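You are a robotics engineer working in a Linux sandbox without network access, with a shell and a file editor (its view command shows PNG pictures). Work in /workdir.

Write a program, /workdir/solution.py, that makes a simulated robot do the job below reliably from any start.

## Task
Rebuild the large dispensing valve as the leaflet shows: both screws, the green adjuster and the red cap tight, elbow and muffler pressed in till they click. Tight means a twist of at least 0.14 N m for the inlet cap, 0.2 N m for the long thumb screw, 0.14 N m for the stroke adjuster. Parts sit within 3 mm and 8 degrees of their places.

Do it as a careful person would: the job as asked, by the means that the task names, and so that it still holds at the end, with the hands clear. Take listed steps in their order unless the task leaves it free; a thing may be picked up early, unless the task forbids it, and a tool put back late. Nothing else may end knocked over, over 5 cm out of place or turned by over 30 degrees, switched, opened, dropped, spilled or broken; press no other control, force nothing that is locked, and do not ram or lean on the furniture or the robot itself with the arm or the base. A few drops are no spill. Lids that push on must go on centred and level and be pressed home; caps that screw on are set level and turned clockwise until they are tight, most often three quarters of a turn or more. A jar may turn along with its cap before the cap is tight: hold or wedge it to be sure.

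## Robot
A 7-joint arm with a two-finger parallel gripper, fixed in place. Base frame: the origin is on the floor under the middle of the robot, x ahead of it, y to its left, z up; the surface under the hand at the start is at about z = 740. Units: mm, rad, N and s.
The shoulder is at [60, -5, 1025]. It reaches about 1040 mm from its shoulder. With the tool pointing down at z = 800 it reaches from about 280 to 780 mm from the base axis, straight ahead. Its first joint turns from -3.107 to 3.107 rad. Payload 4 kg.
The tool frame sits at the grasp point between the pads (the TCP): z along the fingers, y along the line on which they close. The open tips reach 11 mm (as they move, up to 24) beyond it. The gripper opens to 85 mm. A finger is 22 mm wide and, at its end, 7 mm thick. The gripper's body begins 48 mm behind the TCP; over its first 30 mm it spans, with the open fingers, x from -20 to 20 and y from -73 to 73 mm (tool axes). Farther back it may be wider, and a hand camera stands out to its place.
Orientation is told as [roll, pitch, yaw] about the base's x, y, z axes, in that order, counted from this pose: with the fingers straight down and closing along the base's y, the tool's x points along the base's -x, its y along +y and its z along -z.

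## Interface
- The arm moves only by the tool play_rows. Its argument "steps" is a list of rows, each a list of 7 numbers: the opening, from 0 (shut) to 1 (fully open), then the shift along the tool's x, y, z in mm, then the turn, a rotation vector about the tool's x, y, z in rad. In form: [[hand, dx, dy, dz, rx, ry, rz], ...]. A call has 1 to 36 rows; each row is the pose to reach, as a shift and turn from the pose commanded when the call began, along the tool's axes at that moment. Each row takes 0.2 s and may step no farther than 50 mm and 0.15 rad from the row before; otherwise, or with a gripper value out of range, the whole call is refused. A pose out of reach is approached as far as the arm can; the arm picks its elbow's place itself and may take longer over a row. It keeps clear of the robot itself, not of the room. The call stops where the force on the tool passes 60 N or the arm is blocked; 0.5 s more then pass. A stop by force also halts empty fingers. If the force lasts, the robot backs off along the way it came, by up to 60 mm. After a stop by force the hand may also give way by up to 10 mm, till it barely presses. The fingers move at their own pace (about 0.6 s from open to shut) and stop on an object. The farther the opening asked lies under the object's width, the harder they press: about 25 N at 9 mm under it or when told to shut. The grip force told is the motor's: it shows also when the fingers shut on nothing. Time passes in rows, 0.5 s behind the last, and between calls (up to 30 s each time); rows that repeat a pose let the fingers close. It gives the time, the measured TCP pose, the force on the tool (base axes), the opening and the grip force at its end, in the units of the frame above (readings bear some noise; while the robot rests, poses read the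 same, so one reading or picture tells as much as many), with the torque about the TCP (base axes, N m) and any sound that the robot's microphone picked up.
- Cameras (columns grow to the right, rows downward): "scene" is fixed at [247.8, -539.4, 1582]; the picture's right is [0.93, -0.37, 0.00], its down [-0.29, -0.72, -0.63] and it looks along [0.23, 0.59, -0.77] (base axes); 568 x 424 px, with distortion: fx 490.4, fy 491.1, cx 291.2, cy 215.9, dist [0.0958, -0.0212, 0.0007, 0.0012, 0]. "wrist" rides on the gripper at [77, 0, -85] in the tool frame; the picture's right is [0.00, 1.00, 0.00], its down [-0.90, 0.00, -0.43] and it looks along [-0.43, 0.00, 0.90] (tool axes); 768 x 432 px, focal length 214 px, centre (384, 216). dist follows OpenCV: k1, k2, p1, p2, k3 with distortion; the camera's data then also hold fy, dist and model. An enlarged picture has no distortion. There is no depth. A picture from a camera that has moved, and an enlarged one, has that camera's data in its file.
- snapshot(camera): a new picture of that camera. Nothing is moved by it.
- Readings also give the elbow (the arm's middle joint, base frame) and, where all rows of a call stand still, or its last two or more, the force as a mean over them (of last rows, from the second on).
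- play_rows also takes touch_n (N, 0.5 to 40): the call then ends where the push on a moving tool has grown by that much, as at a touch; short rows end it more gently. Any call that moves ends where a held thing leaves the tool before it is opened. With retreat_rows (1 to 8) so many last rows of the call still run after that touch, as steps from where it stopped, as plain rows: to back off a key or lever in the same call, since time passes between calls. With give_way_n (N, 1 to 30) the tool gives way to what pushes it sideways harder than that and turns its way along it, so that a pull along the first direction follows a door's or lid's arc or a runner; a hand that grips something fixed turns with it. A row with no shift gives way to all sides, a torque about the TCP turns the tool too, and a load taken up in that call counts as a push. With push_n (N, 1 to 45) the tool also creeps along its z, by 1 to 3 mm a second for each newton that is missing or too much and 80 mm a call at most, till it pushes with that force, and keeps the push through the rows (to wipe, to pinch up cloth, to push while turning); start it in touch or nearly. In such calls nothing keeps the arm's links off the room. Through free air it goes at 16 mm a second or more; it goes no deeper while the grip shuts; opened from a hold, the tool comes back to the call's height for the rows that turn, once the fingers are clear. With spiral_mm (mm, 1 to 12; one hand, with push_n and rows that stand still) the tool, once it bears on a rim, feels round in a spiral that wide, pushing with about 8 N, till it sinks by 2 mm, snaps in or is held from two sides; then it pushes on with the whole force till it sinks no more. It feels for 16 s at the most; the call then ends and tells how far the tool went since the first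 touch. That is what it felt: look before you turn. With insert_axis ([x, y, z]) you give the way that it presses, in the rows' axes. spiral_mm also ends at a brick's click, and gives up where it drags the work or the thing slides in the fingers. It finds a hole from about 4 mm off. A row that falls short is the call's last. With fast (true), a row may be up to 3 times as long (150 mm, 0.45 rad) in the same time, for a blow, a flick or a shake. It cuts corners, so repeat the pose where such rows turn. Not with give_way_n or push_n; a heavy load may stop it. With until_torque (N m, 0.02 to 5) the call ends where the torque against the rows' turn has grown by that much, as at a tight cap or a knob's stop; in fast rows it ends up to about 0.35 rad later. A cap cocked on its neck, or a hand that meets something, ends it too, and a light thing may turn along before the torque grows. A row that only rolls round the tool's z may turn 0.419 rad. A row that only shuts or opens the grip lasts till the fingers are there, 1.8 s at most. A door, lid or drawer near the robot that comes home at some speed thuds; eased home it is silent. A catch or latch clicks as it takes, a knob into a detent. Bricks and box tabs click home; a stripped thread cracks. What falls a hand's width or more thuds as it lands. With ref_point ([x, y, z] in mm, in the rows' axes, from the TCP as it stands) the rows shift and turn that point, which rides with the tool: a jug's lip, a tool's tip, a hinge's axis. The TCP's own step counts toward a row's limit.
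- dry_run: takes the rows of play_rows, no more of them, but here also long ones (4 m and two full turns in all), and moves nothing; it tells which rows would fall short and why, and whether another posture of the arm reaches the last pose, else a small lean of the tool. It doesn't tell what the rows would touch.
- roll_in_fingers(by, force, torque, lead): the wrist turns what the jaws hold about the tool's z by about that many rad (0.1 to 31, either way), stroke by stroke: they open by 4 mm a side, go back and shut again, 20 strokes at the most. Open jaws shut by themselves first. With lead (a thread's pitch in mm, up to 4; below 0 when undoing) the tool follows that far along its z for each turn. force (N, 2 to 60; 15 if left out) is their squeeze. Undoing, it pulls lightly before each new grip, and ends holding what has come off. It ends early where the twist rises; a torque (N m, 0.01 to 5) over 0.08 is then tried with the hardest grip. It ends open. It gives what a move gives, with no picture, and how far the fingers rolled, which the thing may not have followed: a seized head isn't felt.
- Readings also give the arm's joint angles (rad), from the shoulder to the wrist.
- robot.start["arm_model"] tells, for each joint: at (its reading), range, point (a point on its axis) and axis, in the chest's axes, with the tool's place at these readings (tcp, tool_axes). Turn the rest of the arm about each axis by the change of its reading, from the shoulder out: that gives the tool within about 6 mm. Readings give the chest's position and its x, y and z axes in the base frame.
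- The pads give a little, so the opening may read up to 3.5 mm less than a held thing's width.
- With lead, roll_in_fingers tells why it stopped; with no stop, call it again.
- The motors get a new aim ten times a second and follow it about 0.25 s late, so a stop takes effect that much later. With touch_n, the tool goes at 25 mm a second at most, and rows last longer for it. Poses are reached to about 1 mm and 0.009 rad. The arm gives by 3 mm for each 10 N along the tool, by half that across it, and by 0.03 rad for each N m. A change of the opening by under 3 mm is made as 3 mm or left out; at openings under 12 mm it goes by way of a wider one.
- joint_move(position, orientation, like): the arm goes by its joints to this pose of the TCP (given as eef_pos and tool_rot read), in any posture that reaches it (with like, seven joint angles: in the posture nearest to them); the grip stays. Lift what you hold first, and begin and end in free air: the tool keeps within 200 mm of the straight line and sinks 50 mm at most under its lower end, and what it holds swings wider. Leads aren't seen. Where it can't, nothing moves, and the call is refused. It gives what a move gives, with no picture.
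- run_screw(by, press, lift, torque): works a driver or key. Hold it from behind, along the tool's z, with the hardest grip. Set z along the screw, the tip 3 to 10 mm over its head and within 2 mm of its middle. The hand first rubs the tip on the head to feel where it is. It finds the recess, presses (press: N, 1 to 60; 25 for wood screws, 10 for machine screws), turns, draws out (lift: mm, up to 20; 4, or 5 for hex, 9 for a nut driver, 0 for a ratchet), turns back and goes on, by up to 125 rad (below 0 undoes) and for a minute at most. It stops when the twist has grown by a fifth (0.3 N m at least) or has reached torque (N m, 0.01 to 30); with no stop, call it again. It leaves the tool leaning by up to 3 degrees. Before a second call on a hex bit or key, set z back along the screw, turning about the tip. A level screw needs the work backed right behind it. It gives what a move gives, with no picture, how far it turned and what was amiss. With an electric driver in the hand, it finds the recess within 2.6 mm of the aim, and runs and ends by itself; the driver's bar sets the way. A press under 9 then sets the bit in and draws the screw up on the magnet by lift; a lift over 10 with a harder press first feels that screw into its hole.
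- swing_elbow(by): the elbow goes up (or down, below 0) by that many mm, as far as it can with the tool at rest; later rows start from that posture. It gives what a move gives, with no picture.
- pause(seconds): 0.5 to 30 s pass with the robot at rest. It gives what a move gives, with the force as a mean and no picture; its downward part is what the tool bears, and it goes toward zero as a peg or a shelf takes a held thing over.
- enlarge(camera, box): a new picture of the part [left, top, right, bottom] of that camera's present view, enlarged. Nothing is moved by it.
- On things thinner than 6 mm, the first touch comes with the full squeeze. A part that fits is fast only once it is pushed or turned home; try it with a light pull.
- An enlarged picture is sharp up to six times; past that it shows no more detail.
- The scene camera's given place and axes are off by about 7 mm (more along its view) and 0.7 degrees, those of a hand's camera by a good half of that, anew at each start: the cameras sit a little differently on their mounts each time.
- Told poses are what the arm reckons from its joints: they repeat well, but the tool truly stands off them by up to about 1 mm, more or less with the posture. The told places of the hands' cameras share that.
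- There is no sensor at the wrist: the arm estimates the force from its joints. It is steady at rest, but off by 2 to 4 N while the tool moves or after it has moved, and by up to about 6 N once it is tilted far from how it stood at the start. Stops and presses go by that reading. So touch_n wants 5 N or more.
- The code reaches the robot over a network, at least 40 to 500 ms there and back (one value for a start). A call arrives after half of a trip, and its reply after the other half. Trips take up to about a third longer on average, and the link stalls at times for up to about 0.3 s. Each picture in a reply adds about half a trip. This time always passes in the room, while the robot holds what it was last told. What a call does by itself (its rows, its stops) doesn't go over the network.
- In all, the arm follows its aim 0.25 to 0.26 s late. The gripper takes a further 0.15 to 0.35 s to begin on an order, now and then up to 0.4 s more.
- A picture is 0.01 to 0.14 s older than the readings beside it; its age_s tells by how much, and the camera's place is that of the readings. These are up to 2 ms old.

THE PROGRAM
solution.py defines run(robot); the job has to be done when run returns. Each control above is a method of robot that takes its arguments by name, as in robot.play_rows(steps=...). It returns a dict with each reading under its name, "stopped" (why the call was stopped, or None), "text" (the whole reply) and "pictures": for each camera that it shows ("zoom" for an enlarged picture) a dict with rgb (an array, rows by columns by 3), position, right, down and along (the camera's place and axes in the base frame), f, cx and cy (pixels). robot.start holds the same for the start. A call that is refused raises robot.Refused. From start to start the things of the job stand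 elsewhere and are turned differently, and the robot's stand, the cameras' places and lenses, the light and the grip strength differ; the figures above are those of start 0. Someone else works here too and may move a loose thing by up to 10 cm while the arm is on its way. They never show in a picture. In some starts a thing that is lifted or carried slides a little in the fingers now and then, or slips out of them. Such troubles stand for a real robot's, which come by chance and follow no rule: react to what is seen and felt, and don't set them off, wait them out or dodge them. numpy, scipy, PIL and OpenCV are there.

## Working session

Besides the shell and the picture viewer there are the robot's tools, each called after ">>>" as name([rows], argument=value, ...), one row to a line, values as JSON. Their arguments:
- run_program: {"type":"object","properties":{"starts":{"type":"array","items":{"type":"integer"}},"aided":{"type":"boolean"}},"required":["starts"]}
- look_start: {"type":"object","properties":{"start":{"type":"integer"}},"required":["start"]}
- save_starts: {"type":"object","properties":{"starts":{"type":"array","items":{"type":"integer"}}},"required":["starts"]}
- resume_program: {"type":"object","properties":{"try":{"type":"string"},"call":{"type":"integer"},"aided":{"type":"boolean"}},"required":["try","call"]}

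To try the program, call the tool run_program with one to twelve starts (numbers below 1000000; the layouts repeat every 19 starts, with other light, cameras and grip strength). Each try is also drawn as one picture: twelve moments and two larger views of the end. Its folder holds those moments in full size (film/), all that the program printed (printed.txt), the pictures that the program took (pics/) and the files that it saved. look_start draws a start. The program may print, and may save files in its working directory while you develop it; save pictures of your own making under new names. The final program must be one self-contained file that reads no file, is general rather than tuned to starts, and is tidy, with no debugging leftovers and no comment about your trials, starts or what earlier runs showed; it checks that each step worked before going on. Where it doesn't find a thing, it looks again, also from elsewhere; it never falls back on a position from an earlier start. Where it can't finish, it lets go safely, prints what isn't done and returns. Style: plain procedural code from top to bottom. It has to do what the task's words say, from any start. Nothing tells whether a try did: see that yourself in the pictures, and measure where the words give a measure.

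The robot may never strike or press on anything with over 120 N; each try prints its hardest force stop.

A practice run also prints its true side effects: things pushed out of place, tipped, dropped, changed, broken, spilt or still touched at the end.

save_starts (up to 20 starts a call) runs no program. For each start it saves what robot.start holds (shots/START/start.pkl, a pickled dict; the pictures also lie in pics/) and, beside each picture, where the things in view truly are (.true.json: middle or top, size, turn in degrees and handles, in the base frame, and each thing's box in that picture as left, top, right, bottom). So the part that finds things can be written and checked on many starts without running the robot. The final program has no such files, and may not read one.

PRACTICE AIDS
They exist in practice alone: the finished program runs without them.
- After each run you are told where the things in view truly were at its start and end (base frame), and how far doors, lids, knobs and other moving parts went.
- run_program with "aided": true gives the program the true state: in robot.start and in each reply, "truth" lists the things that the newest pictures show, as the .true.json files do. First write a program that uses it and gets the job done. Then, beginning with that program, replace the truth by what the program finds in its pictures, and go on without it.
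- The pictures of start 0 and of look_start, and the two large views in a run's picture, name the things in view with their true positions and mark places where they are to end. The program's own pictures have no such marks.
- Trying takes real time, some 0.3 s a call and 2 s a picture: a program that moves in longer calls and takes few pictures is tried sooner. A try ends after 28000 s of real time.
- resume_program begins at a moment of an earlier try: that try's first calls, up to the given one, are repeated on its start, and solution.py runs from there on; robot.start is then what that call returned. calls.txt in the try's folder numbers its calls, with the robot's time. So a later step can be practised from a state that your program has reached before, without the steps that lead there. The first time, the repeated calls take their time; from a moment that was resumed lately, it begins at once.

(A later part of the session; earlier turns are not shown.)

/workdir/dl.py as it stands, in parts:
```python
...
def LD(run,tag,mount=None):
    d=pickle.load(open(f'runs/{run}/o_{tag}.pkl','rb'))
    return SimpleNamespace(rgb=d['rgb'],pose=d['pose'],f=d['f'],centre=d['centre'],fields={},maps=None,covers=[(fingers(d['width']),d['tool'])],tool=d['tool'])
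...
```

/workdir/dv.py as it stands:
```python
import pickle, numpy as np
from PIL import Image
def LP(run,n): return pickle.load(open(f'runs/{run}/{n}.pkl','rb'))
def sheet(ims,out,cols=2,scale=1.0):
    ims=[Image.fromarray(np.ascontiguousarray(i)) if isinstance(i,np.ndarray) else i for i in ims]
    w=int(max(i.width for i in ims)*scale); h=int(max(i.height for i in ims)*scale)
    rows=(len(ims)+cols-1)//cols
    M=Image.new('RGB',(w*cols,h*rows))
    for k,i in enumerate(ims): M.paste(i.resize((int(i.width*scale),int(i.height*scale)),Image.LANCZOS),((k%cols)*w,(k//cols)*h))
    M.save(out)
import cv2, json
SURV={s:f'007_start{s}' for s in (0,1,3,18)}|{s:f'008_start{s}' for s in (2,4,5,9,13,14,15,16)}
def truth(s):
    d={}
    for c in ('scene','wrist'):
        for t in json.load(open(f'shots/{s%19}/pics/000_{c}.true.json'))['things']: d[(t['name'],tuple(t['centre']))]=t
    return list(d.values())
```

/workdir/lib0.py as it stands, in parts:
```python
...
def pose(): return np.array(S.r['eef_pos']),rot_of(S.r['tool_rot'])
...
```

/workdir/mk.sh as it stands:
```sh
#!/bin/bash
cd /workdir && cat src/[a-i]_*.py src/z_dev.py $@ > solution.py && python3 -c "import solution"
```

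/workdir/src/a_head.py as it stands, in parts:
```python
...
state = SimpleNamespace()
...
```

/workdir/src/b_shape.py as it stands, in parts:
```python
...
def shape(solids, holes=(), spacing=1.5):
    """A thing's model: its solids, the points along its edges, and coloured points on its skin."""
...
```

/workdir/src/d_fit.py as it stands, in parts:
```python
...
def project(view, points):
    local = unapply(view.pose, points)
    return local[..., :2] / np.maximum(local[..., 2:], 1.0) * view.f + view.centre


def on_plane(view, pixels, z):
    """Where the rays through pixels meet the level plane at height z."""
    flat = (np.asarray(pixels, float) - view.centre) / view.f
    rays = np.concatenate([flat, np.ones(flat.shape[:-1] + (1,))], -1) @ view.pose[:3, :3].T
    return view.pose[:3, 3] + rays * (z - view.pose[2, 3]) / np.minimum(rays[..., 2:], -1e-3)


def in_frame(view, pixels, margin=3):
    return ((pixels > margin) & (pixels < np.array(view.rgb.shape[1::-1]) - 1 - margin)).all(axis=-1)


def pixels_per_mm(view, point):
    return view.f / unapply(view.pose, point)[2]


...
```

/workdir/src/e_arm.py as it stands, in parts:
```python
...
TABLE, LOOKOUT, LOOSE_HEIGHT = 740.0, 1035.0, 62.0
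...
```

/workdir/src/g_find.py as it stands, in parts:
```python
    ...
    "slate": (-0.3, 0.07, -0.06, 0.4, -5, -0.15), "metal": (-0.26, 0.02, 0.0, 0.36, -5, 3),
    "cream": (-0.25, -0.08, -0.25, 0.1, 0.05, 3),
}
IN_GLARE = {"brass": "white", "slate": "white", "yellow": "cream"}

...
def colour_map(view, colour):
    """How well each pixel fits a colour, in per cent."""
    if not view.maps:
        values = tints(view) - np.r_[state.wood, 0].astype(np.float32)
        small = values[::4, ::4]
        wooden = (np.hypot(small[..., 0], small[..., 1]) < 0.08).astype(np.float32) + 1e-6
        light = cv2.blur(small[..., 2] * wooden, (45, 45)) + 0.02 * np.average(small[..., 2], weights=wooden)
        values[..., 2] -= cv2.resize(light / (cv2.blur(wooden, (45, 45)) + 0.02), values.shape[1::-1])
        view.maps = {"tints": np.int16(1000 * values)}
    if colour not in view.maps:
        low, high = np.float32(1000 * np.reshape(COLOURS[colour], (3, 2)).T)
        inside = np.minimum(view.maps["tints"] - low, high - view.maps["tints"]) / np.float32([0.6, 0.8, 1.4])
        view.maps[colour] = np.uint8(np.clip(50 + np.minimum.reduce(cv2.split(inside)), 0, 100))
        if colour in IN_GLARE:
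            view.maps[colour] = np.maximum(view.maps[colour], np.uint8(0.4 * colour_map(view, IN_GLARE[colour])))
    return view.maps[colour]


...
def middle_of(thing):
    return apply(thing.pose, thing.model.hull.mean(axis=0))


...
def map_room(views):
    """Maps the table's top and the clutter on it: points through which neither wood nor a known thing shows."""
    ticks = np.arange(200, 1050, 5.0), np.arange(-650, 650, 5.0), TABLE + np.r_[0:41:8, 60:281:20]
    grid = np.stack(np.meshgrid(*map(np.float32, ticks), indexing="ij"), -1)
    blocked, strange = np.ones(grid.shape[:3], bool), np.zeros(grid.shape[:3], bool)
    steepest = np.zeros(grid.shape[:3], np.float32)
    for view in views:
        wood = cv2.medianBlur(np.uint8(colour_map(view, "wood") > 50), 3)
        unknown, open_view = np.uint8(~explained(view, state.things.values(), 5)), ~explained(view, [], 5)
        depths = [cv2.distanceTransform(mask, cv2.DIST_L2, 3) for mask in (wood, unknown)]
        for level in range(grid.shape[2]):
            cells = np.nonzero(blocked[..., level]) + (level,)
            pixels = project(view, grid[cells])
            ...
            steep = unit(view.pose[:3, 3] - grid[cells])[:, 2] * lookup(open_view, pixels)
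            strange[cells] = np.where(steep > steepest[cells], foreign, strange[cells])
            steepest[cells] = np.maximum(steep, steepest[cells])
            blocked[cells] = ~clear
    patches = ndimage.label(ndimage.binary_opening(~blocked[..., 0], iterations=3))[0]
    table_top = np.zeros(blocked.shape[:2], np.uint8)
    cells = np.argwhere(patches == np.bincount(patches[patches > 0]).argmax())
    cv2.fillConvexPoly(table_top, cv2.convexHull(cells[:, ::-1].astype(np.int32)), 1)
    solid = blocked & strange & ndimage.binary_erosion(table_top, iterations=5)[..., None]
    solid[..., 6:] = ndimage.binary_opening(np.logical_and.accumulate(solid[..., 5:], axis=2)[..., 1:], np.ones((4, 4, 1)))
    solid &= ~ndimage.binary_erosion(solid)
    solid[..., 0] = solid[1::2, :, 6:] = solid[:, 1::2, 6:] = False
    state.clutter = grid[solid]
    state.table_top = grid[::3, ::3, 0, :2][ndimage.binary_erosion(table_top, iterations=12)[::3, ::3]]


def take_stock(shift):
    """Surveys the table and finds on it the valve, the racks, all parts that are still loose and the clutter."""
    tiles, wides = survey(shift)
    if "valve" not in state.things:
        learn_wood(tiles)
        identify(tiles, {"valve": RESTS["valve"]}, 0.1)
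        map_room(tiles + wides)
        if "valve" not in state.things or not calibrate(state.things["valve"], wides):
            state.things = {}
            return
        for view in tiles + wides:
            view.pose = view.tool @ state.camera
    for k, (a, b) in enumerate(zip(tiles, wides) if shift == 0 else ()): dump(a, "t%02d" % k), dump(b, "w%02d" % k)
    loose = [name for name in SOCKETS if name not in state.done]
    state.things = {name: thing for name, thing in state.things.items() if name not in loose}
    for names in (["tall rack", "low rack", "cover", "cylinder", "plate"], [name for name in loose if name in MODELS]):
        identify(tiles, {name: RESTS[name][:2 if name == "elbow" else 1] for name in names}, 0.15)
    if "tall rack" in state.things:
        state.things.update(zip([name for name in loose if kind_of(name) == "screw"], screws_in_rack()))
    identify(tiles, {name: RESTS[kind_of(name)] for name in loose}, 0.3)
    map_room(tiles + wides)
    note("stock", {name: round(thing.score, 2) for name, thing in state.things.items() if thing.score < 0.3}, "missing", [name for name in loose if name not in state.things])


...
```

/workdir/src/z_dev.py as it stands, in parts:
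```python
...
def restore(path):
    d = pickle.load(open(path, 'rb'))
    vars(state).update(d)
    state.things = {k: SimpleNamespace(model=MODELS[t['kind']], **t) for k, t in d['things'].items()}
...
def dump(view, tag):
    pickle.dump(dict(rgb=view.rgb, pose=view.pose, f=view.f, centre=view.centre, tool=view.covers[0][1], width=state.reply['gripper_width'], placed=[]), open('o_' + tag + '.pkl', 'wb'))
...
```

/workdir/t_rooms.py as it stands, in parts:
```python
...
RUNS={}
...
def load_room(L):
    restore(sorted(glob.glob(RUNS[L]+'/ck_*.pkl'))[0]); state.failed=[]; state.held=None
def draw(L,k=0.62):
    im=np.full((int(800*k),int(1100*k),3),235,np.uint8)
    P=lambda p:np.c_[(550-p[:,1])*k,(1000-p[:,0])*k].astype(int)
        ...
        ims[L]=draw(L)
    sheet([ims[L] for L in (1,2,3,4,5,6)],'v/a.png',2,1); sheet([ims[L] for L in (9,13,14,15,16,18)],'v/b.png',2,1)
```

View /workdir/v/a.png

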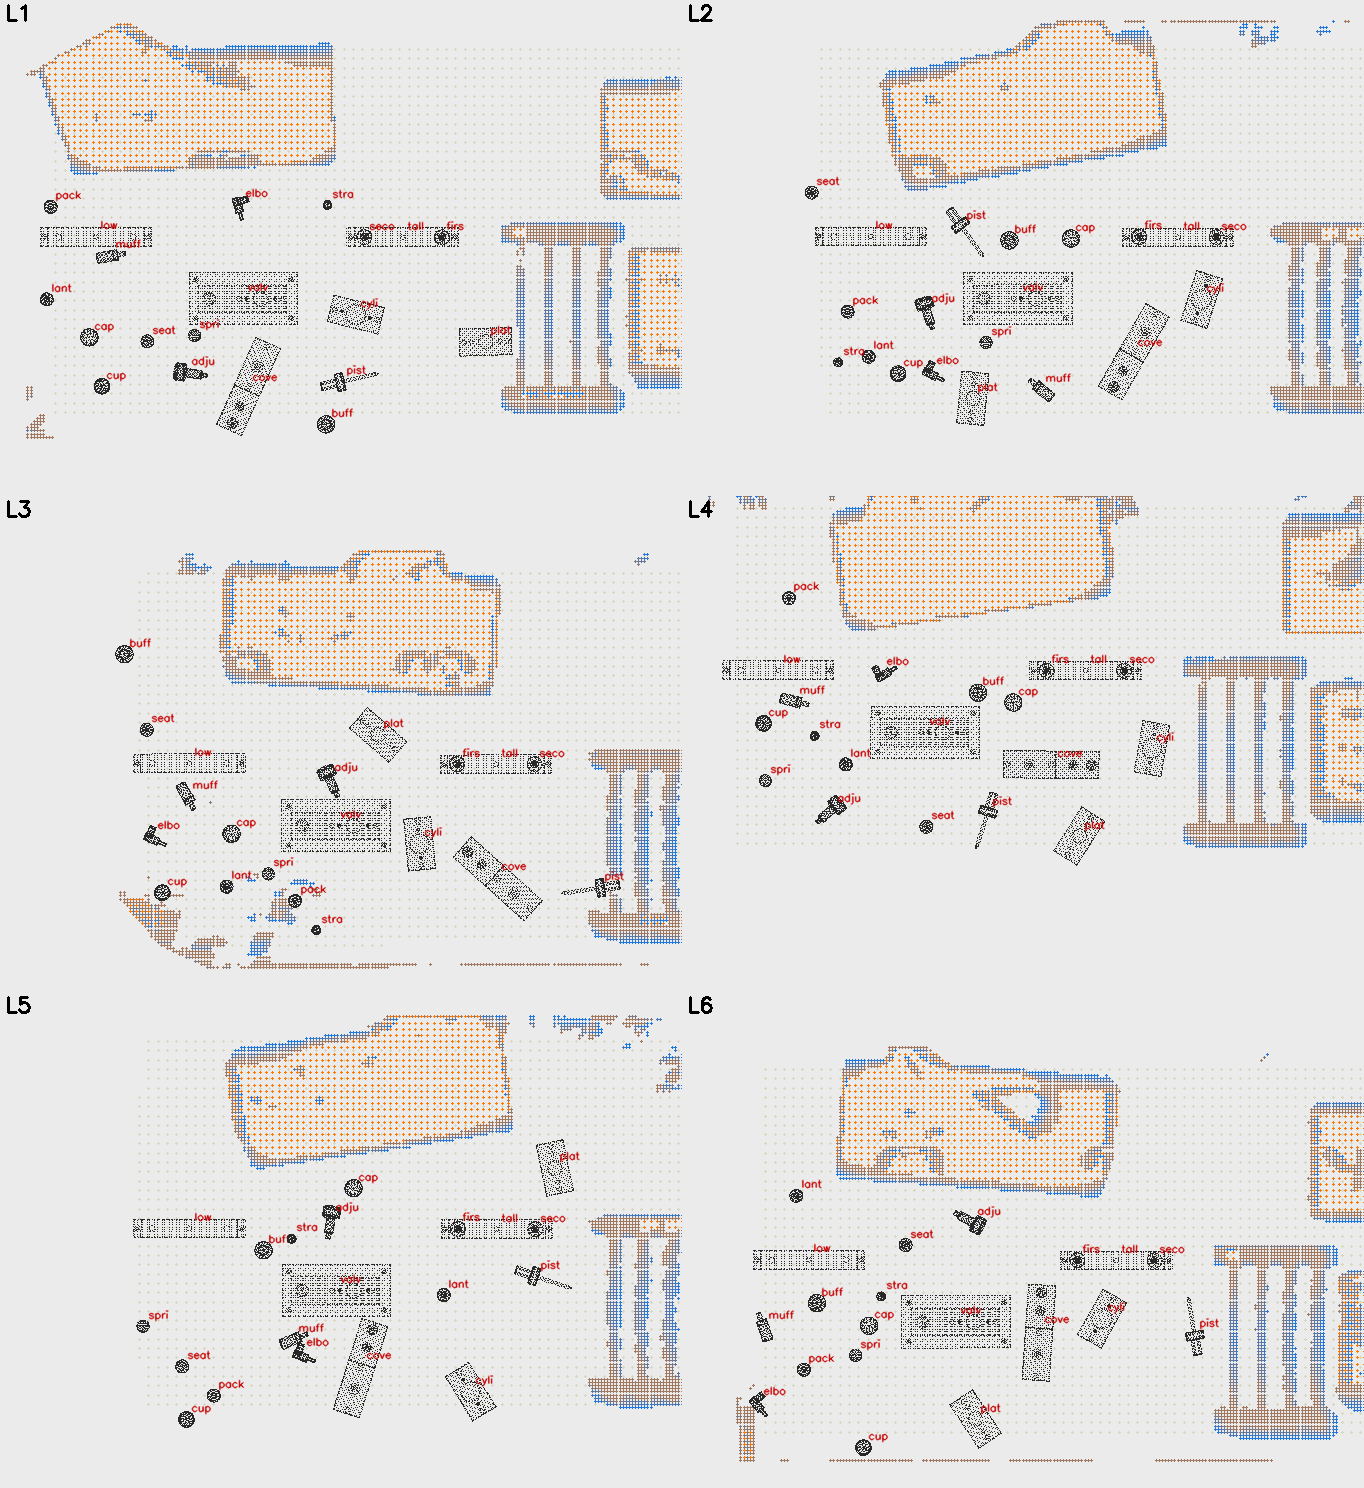

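View /workdir/v/b.png

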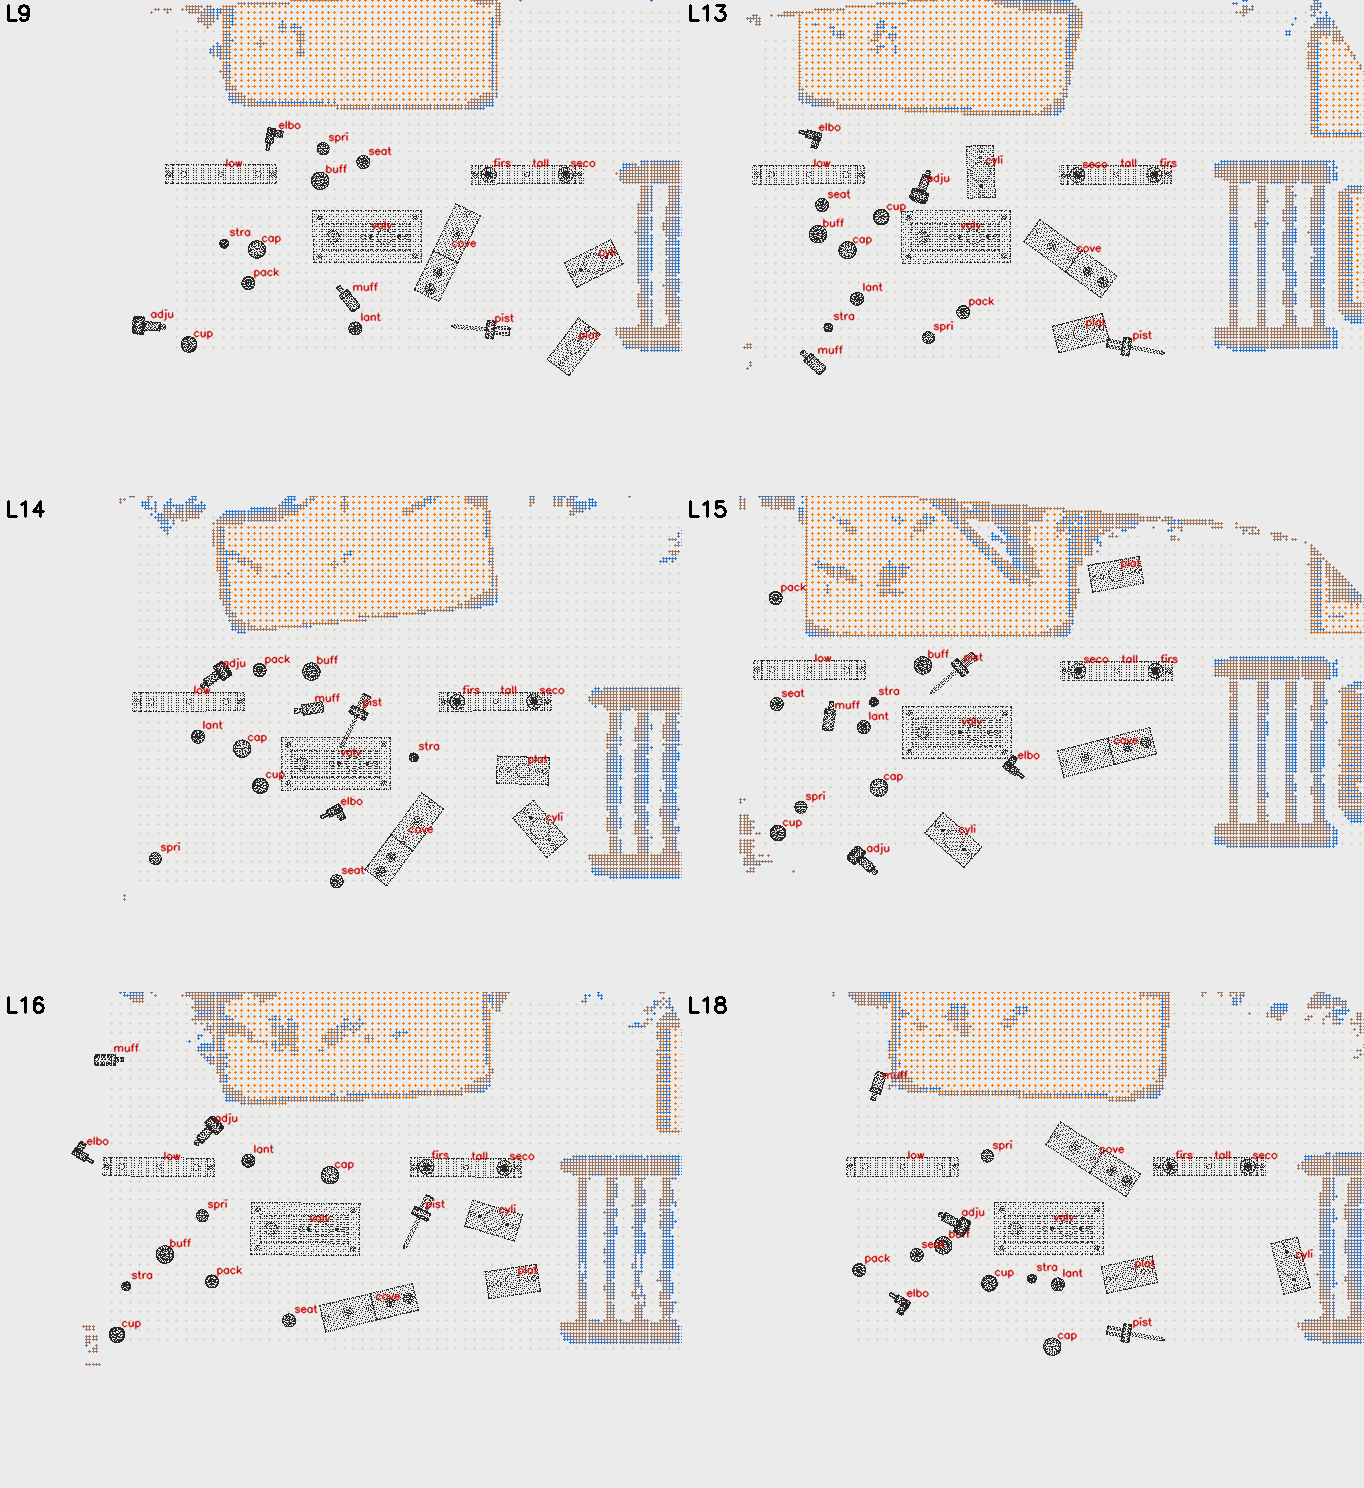

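```bash
cd /workdir; cat sv.py; python3 - <<'EOF'
from t_rooms import *
def crops(L,name,half=90,n=2):
    load_room(L); run=RUNS[L][5:]; t=state.things[name]; m=middle_of(t); out=[]
    vs=[LD(run,'t%02d'%k) for k in range(12)]
    vs=[v for v in vs if in_frame(v,project(v,m[None]),20)[0]]
    for v in vs[:n]:
        u=project(v,m); k=2.2/pixels_per_mm(v,m)*1.0
        M=np.array([[k,0,220-k*u[0]],[0,k,165-k*u[1]]]); im=cv2.warpAffine(v.rgb,M,(440,330),flags=cv2.INTER_CUBIC); cv2.putText(im,'L%d %s'%(L,name),(5,20),0,.6,(255,0,255),2); out.append(im)
    return out
ims=crops(3,'piston',n=1)+crops(3,'packing',n=1)+crops(18,'muffler',n=1)+crops(15,'plate',n=1)+crops(15,'elbow',n=1)+crops(6,'elbow',n=1)+crops(14,'piston',n=1)+crops(5,'elbow',n=1)+crops(15,'packing',n=1)
sheet(ims,'v/o.png',3,1)
EOF
```

```text
import sys
from dv import *
run=sys.argv[1]; p=sys.argv[2]
ims=[LP(run,'o_%s%02d'%(p,k))['rgb'] for k in range(12)]
print([i.shape for i in ims][:2],[round(LP(run,'o_%s%02d'%(p,k))['f']) for k in range(12)])
sheet(ims,'v/o.png',3,0.66)
```

View /workdir/v/o.png

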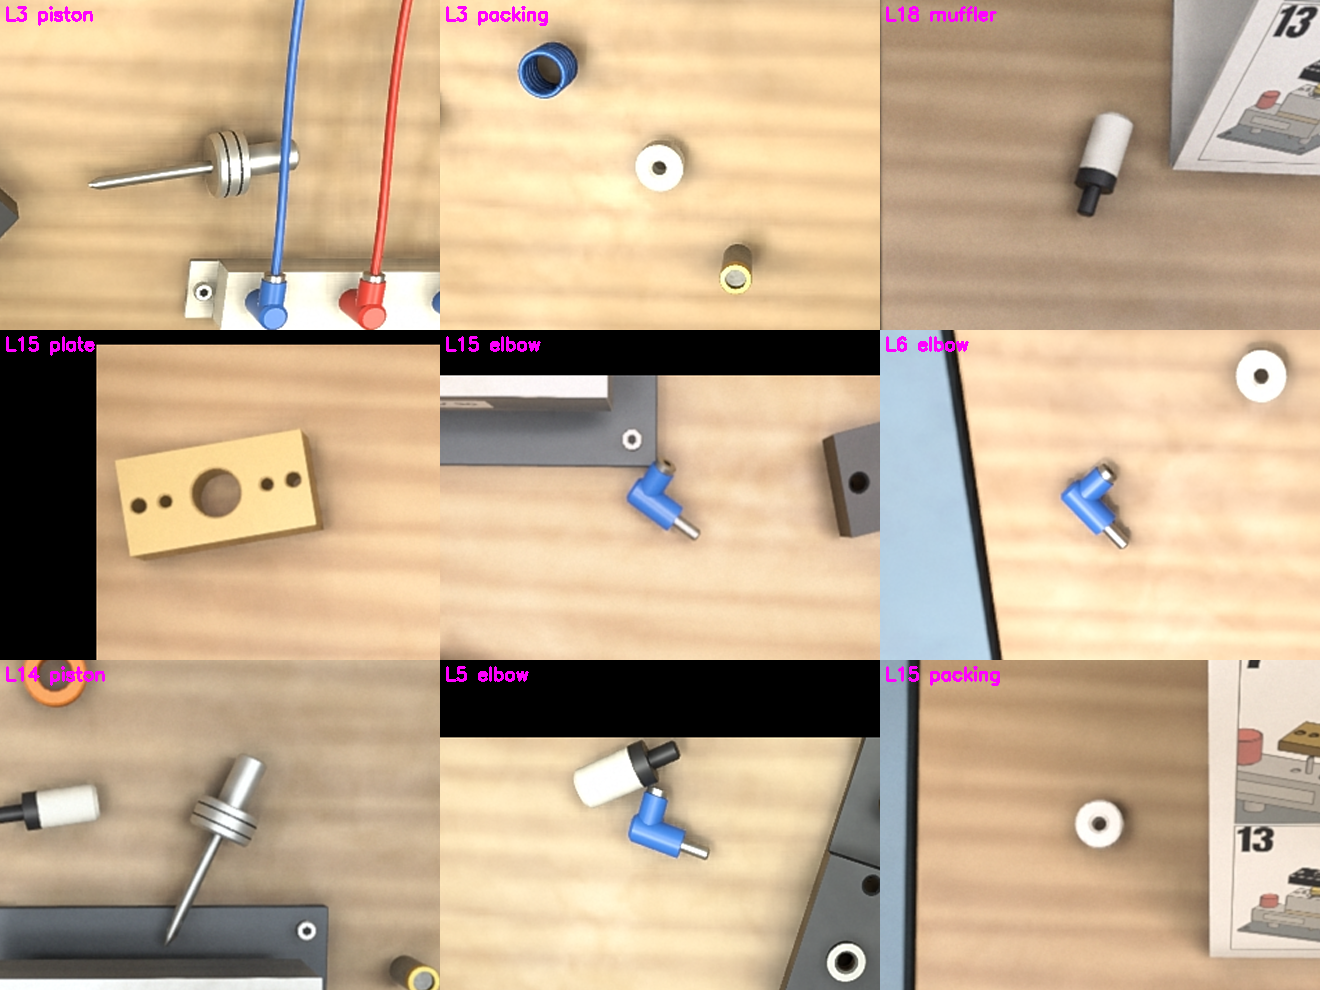

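```bash
cd /workdir; python3 - <<'EOF'
from t_rooms import *
load_room(15); run=RUNS[15][5:]
ws=[LD(run,'w%02d'%k) for k in range(12)]
print([w.pose[:3,3].round().tolist() for w in ws])
a=cv2.imread(RUNS[15]+'/film/'+sorted(os.listdir(RUNS[15]+'/film'))[-1])[...,::-1]; print(a.shape, os.listdir(RUNS[15]+'/film'))
sheet([ws[3].rgb,ws[5].rgb,ws[9].rgb,ws[11].rgb,cv2.resize(a,(768,int(768*a.shape[0]/a.shape[1])))[:432]],'v/o.png',2,1)
c=state.clutter
for z in (8,24,40,60,100,140,180,220,260):
    s=c[(abs(c[:,2]-740-z)<1)&(abs(c[:,1]-150)<30)&(c[:,0]>750)]; print(z, s[:,0].min() if len(s) else None, s[:,0].max() if len(s) else None)
EOF
```

```text
[[444.0, 345.0, 1118.0], [443.0, 16.0, 1118.0], [443.0, -315.0, 1118.0], [555.0, -314.0, 1130.0], [553.0, 16.0, 1131.0], [553.0, 346.0, 1131.0], [663.0, 345.0, 1137.0], [663.0, 15.0, 1137.0], [663.0, -314.0, 1137.0], [772.0, -314.0, 1142.0], [771.0, 16.0, 1142.0], [771.0, 346.0, 1142.0]]
(400, 640, 3) ['06_46s.png', '07_63s.png', '03_27s.png', '09_114s.png', '08_73s.png', '00_0s.png', '01_8s.png', '04_33s.png', '02_15s.png', '05_39s.png', '11_123s.png', '10_123s.png']
8 775.0 1000.0
24 775.0 1000.0
40 775.0 1000.0
60 940.0 1000.0
100 940.0 1000.0
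140 780.0 1000.0
180 780.0 1000.0
220 780.0 960.0
260 810.0 920.0
```

View /workdir/v/o.png

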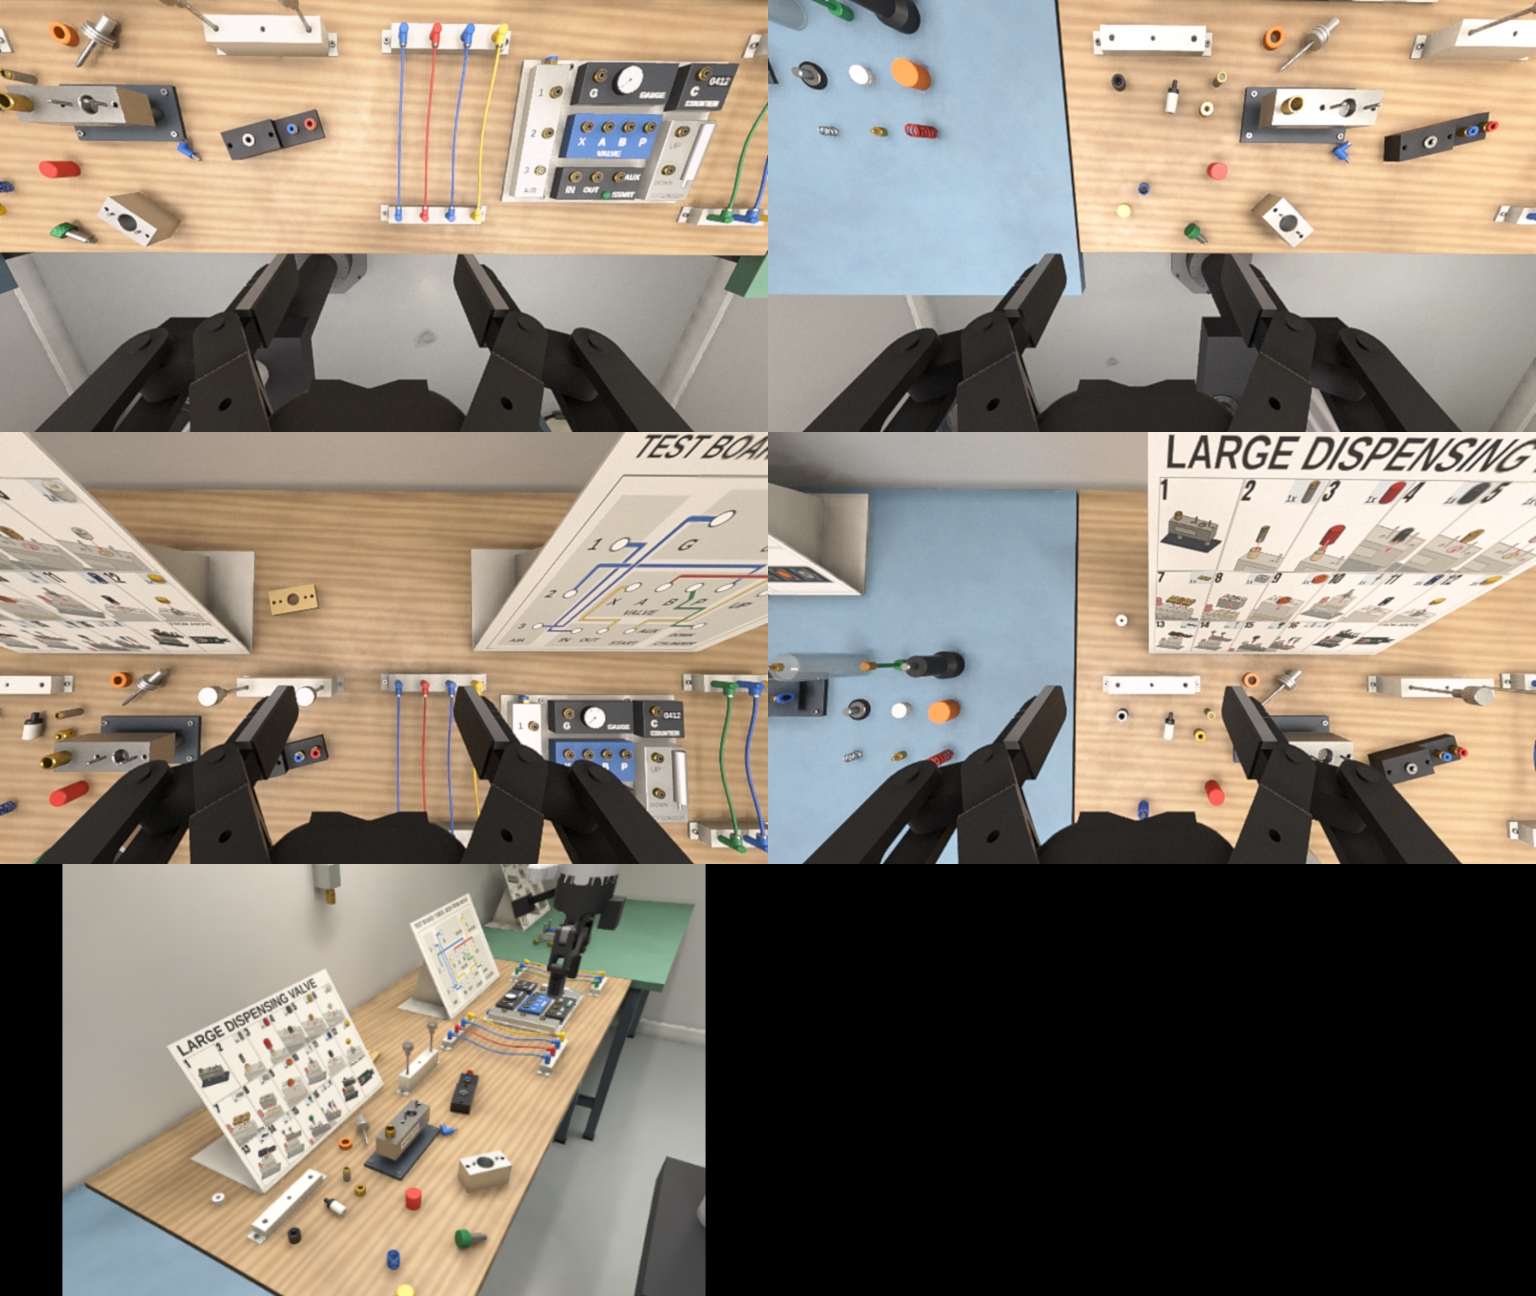

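```bash
cd /workdir; python3 - <<'EOF'
from t_rooms import *
load_room(15); run=RUNS[15][5:]
ws=[LD(run,'w%02d'%k) for k in range(12)]
v=ws[9]
b=on_plane(v,[[251,220]],740)[0]; print(b)
for px in ([31,0],[140,110]):
    r=on_plane(v,[px],740)[0]-v.pose[:3,3]; t=(b[1]-v.pose[1,3])/r[1]; p=v.pose[:3,3]+t*r; print(p,(p[0]-b[0])/(p[2]-740))
print(on_plane(v,[[254,120]],740), on_plane(ws[11],[[1149-768,221]],740))
b=on_plane(v,[[486,219]],740)[0]; print(b)
for px in ([614,0],):
    r=on_plane(v,[px],740)[0]-v.pose[:3,3]; t=(b[1]-v.pose[1,3])/r[1]; p=v.pose[:3,3]+t*r; print(p,(p[0]-b[0])/(p[2]-740))
EOF
cat shots/15/pics/000_scene.true.json | python3 -c "
import json,sys
d=json.load(sys.stdin); print(d.keys()); [print(t['name'],t.get('centre'),t.get('size'),t.get('yaw')) for t in d['things']]" | tail -8
```

```text
[776.48223283 -68.90690708 740.        ]
[926.80990143 -68.90690708 996.05283437] 0.5870962880535028
[885.48165052 -68.90690708 927.34662496] 0.5818061452310831
[[966.29422382 -70.67421964 740.        ]] [[775.07296116 348.40149556 740.        ]]
[ 778.47325157 -509.58919571  740.        ]
[ 959.53874336 -509.58919571  968.66722315] 0.7918296697771333
cylinder cover [587.0, -134.0, 755.0] [154.0, 44.0, 31.0] -76.0
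inlet strainer [667.0, 242.0, 754.0] [15.0, 15.0, 28.0] -69.0
needle piston [711.0, 115.0, 755.0] [29.0, 29.0, 94.0] 42.0
inlet cap [529.0, 234.0, 755.0] [28.0, 28.0, 30.0] -171.0
long thumb screw [718.0, -88.0, 803.0] [25.0, 25.0, 119.0] -90.0
long thumb screw [718.0, -212.0, 803.0] [25.0, 25.0, 119.0] -90.0
stroke adjuster [407.0, 257.0, 751.0] [28.0, 28.0, 52.0] -121.0
air elbow [561.0, 13.0, 749.0] [13.0, 26.0, 37.0] 145.0
```

```bash
cd /workdir; python3 - <<'EOF'
from t_rooms import *
ims=[]
for L,k in ((3,4),(6,0),(6,2)):
    load_room(L); run=RUNS[L][5:]
    for tag in ('t','w'):
        best=min((LD(run,tag+'%02d'%k) for k in range(12)),key=lambda v:np.linalg.norm(v.pose[:2,3]-([440,20] if L==3 else [440,350] if k==0 else [550,350])))
        w=colour_map(best,'wood')>50
        im=best.rgb.copy(); im[~w]=im[~w]*[1,.3,1]; ims.append(im)
        if L==3 and tag=='t':
            t=best.maps['tints']/1000; m=(best.rgb[...,0]>248)&~w; print(state.wood,np.percentile(t[m],[2,20,50,80,98],axis=0),np.median(best.rgb[m],axis=0))
sheet(ims,'v/o.png',2,.85)
EOF
```

```text
[ 0.14978385 -0.26244473] [[-0.151 -0.002 -0.211]
 [-0.149  0.032  0.082]
 [-0.148  0.251  0.191]
 [-0.069  0.262  0.431]
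 [ 0.246  0.263  0.61 ]] [255. 254. 253.]
```

View /workdir/v/o.png

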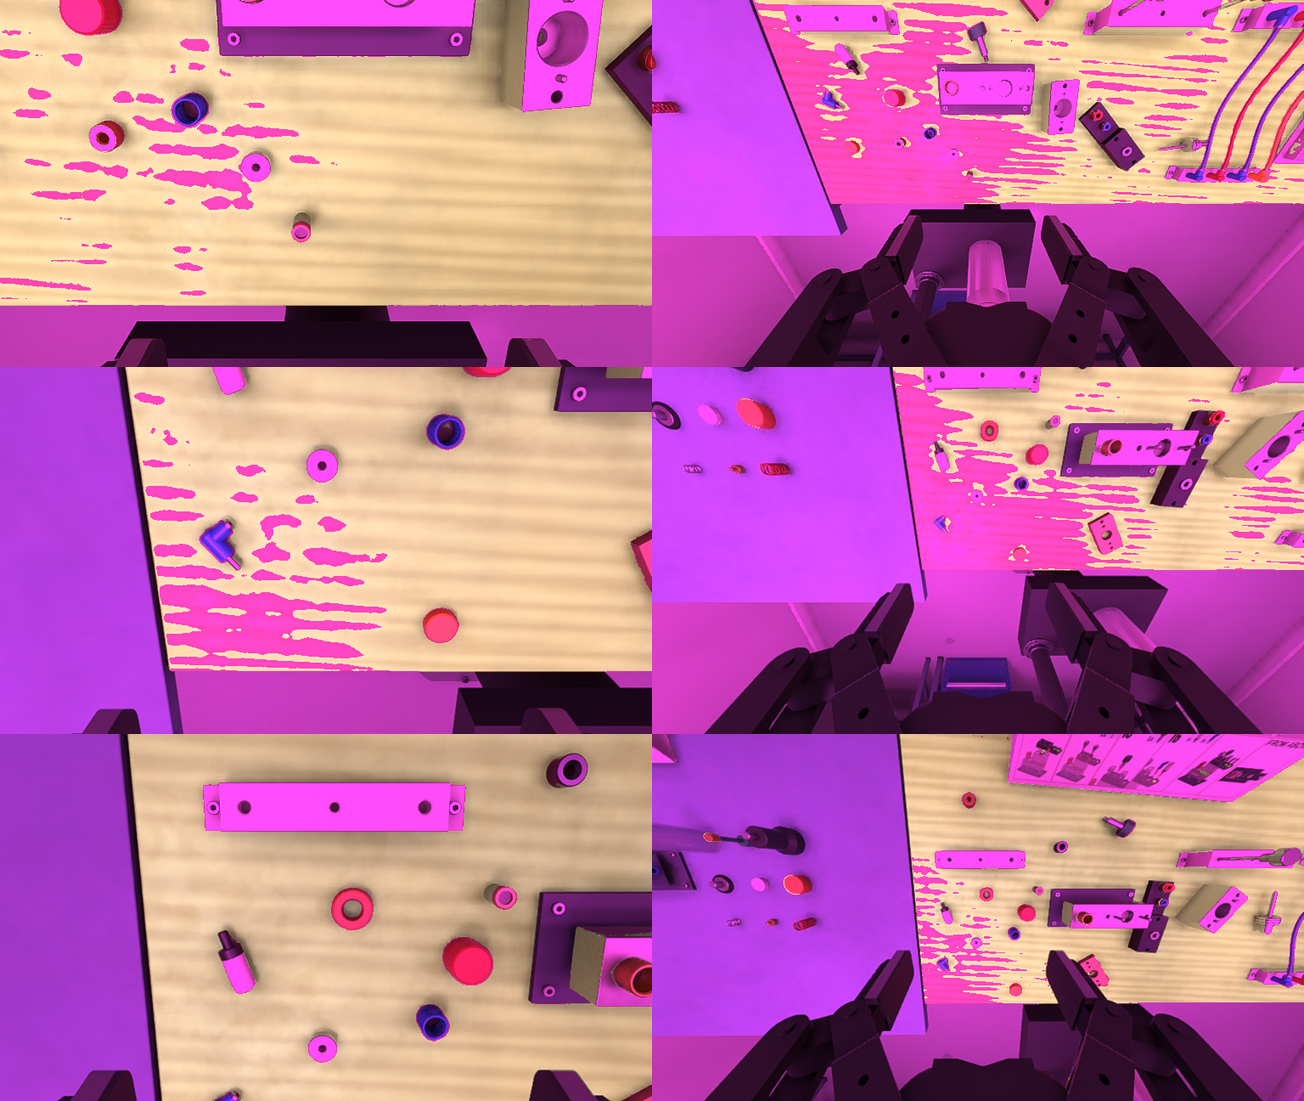

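```bash
cd /workdir; python3 - <<'EOF'
def sub(path, old, new):
    s=open(path).read(); assert s.count(old)==1, (path, old[:50], s.count(old)); open(path,'w').write(s.replace(old,new))
G='src/g_find.py'
sub(G,'''    "cream": (-0.25, -0.08, -0.25, 0.1, 0.05, 3),
''','''    "cream": (-0.25, -0.08, -0.25, 0.1, 0.05, 3), "bleached wood": (-0.3, 0.07, -0.09, 0.16, -0.9, 0.7),
''')
sub(G,'''    return view.maps[colour]
''','''        if colour == "wood":
            view.maps[colour] = np.maximum(view.maps[colour], colour_map(view, "bleached wood") * (view.rgb[..., 0] > 245))
    return view.maps[colour]
''')
s=open(G).read()
a=s.index('    solid = blocked & strange'); b=s.index('def take_stock')
s=s[:a]+'''    solid = blocked & strange & ndimage.binary_erosion(table_top, iterations=5)[..., None]
    tall = ndimage.binary_opening(np.logical_and.accumulate(solid[..., 5:], axis=2)[..., 1:], np.ones((4, 4, 1)))
    for level, z in enumerate(ticks[2][6:]):
        tall[..., level] &= ndimage.shift(solid[..., 5], (round(STAND_LEAN * (z - TABLE) / 5), 0), order=0)
    state.clutter = np.vstack([cells[mask & ~ndimage.binary_erosion(mask)] for cells, mask in
                               ((grid[:, :, 1:6], solid[..., 1:6]), (grid[::2, ::2, 6:], tall[::2, ::2]))])
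    state.table_top = grid[::3, ::3, 0, :2][ndimage.binary_erosion(table_top, iterations=12)[::3, ::3]]


'''+s[b:]
s=s.replace('''    """Maps the table's top and the clutter on it: points through which neither wood nor a known thing shows."""''','''    """Maps the table's top and the clutter on it: points through which neither wood nor a known thing shows.

    What is tall there is a leaflet's stand, which leans back.
    """''')
s=s.replace('IN_GLARE = {','STAND_LEAN = 0.45\nIN_GLARE = {')
open(G,'w').write(s)
EOF
./mk.sh; cat > t_remap.py <<'EOF'
from t_rooms import *
for L in map(int,sys.argv[1].split(',')):
    restore(sorted(glob.glob(RUNS[L]+'/ck_*.pkl'))[0]); run=RUNS[L][5:]
    map_room([LD(run,t+'%02d'%k) for t in 'tw' for k in range(12)])
    pickle.dump((state.clutter,state.table_top),open('v/map_%d.pkl'%L,'wb')); print(L,len(state.clutter),flush=True)
EOF
python3 - <<'EOF'
s=open('/workdir/t_rooms.py').read()
s=s.replace("state.failed=[]; state.held=None\n","state.failed=[]; state.held=None\n    if os.path.exists('v/map_%d.pkl'%L): state.clutter,state.table_top=pickle.load(open('v/map_%d.pkl'%L,'rb'))\n")
s=s.replace("sheet([ims[L] for L in (1,2,3,4,5,6)],'v/a.png',2,1); sheet([ims[L] for L in (9,13,14,15,16,18)],'v/b.png',2,1)","sheet([ims[L] for L in range(19)],'v/a.png',4,.55)")
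open('/workdir/t_rooms.py','w').write(s)
EOF
(python3 t_remap.py 0,1,2,3,4,5,6,7,8,9 > /dev/null & python3 t_remap.py 10,11,12,13,14,15,16,17,18 >/dev/null; wait); python3 t_rooms.py | cut -c1-20,60- | tr '\n' ';'
```

```text
0 025_start57 [519. ;1 023_start39 [518. ;2 023_start40 [518. ;3 023_start41 [468. ;4 024_start42 [619. ;5 023_start43 [518. ;6 023_start44 [468. ;7 023_start45 [518. ;8 024_start46 [518. ;9 024_start47 [618. ;10 024_start48 [517.4;11 024_start49 [518.3;12 025_start50 [568.8;13 025_start51 [618.2;14 025_start52 [568.8;15 024_start34 [618.1;16 025_start54 [617.7;17 025_start55 [518.7;18 024_start37 [618.0;
```

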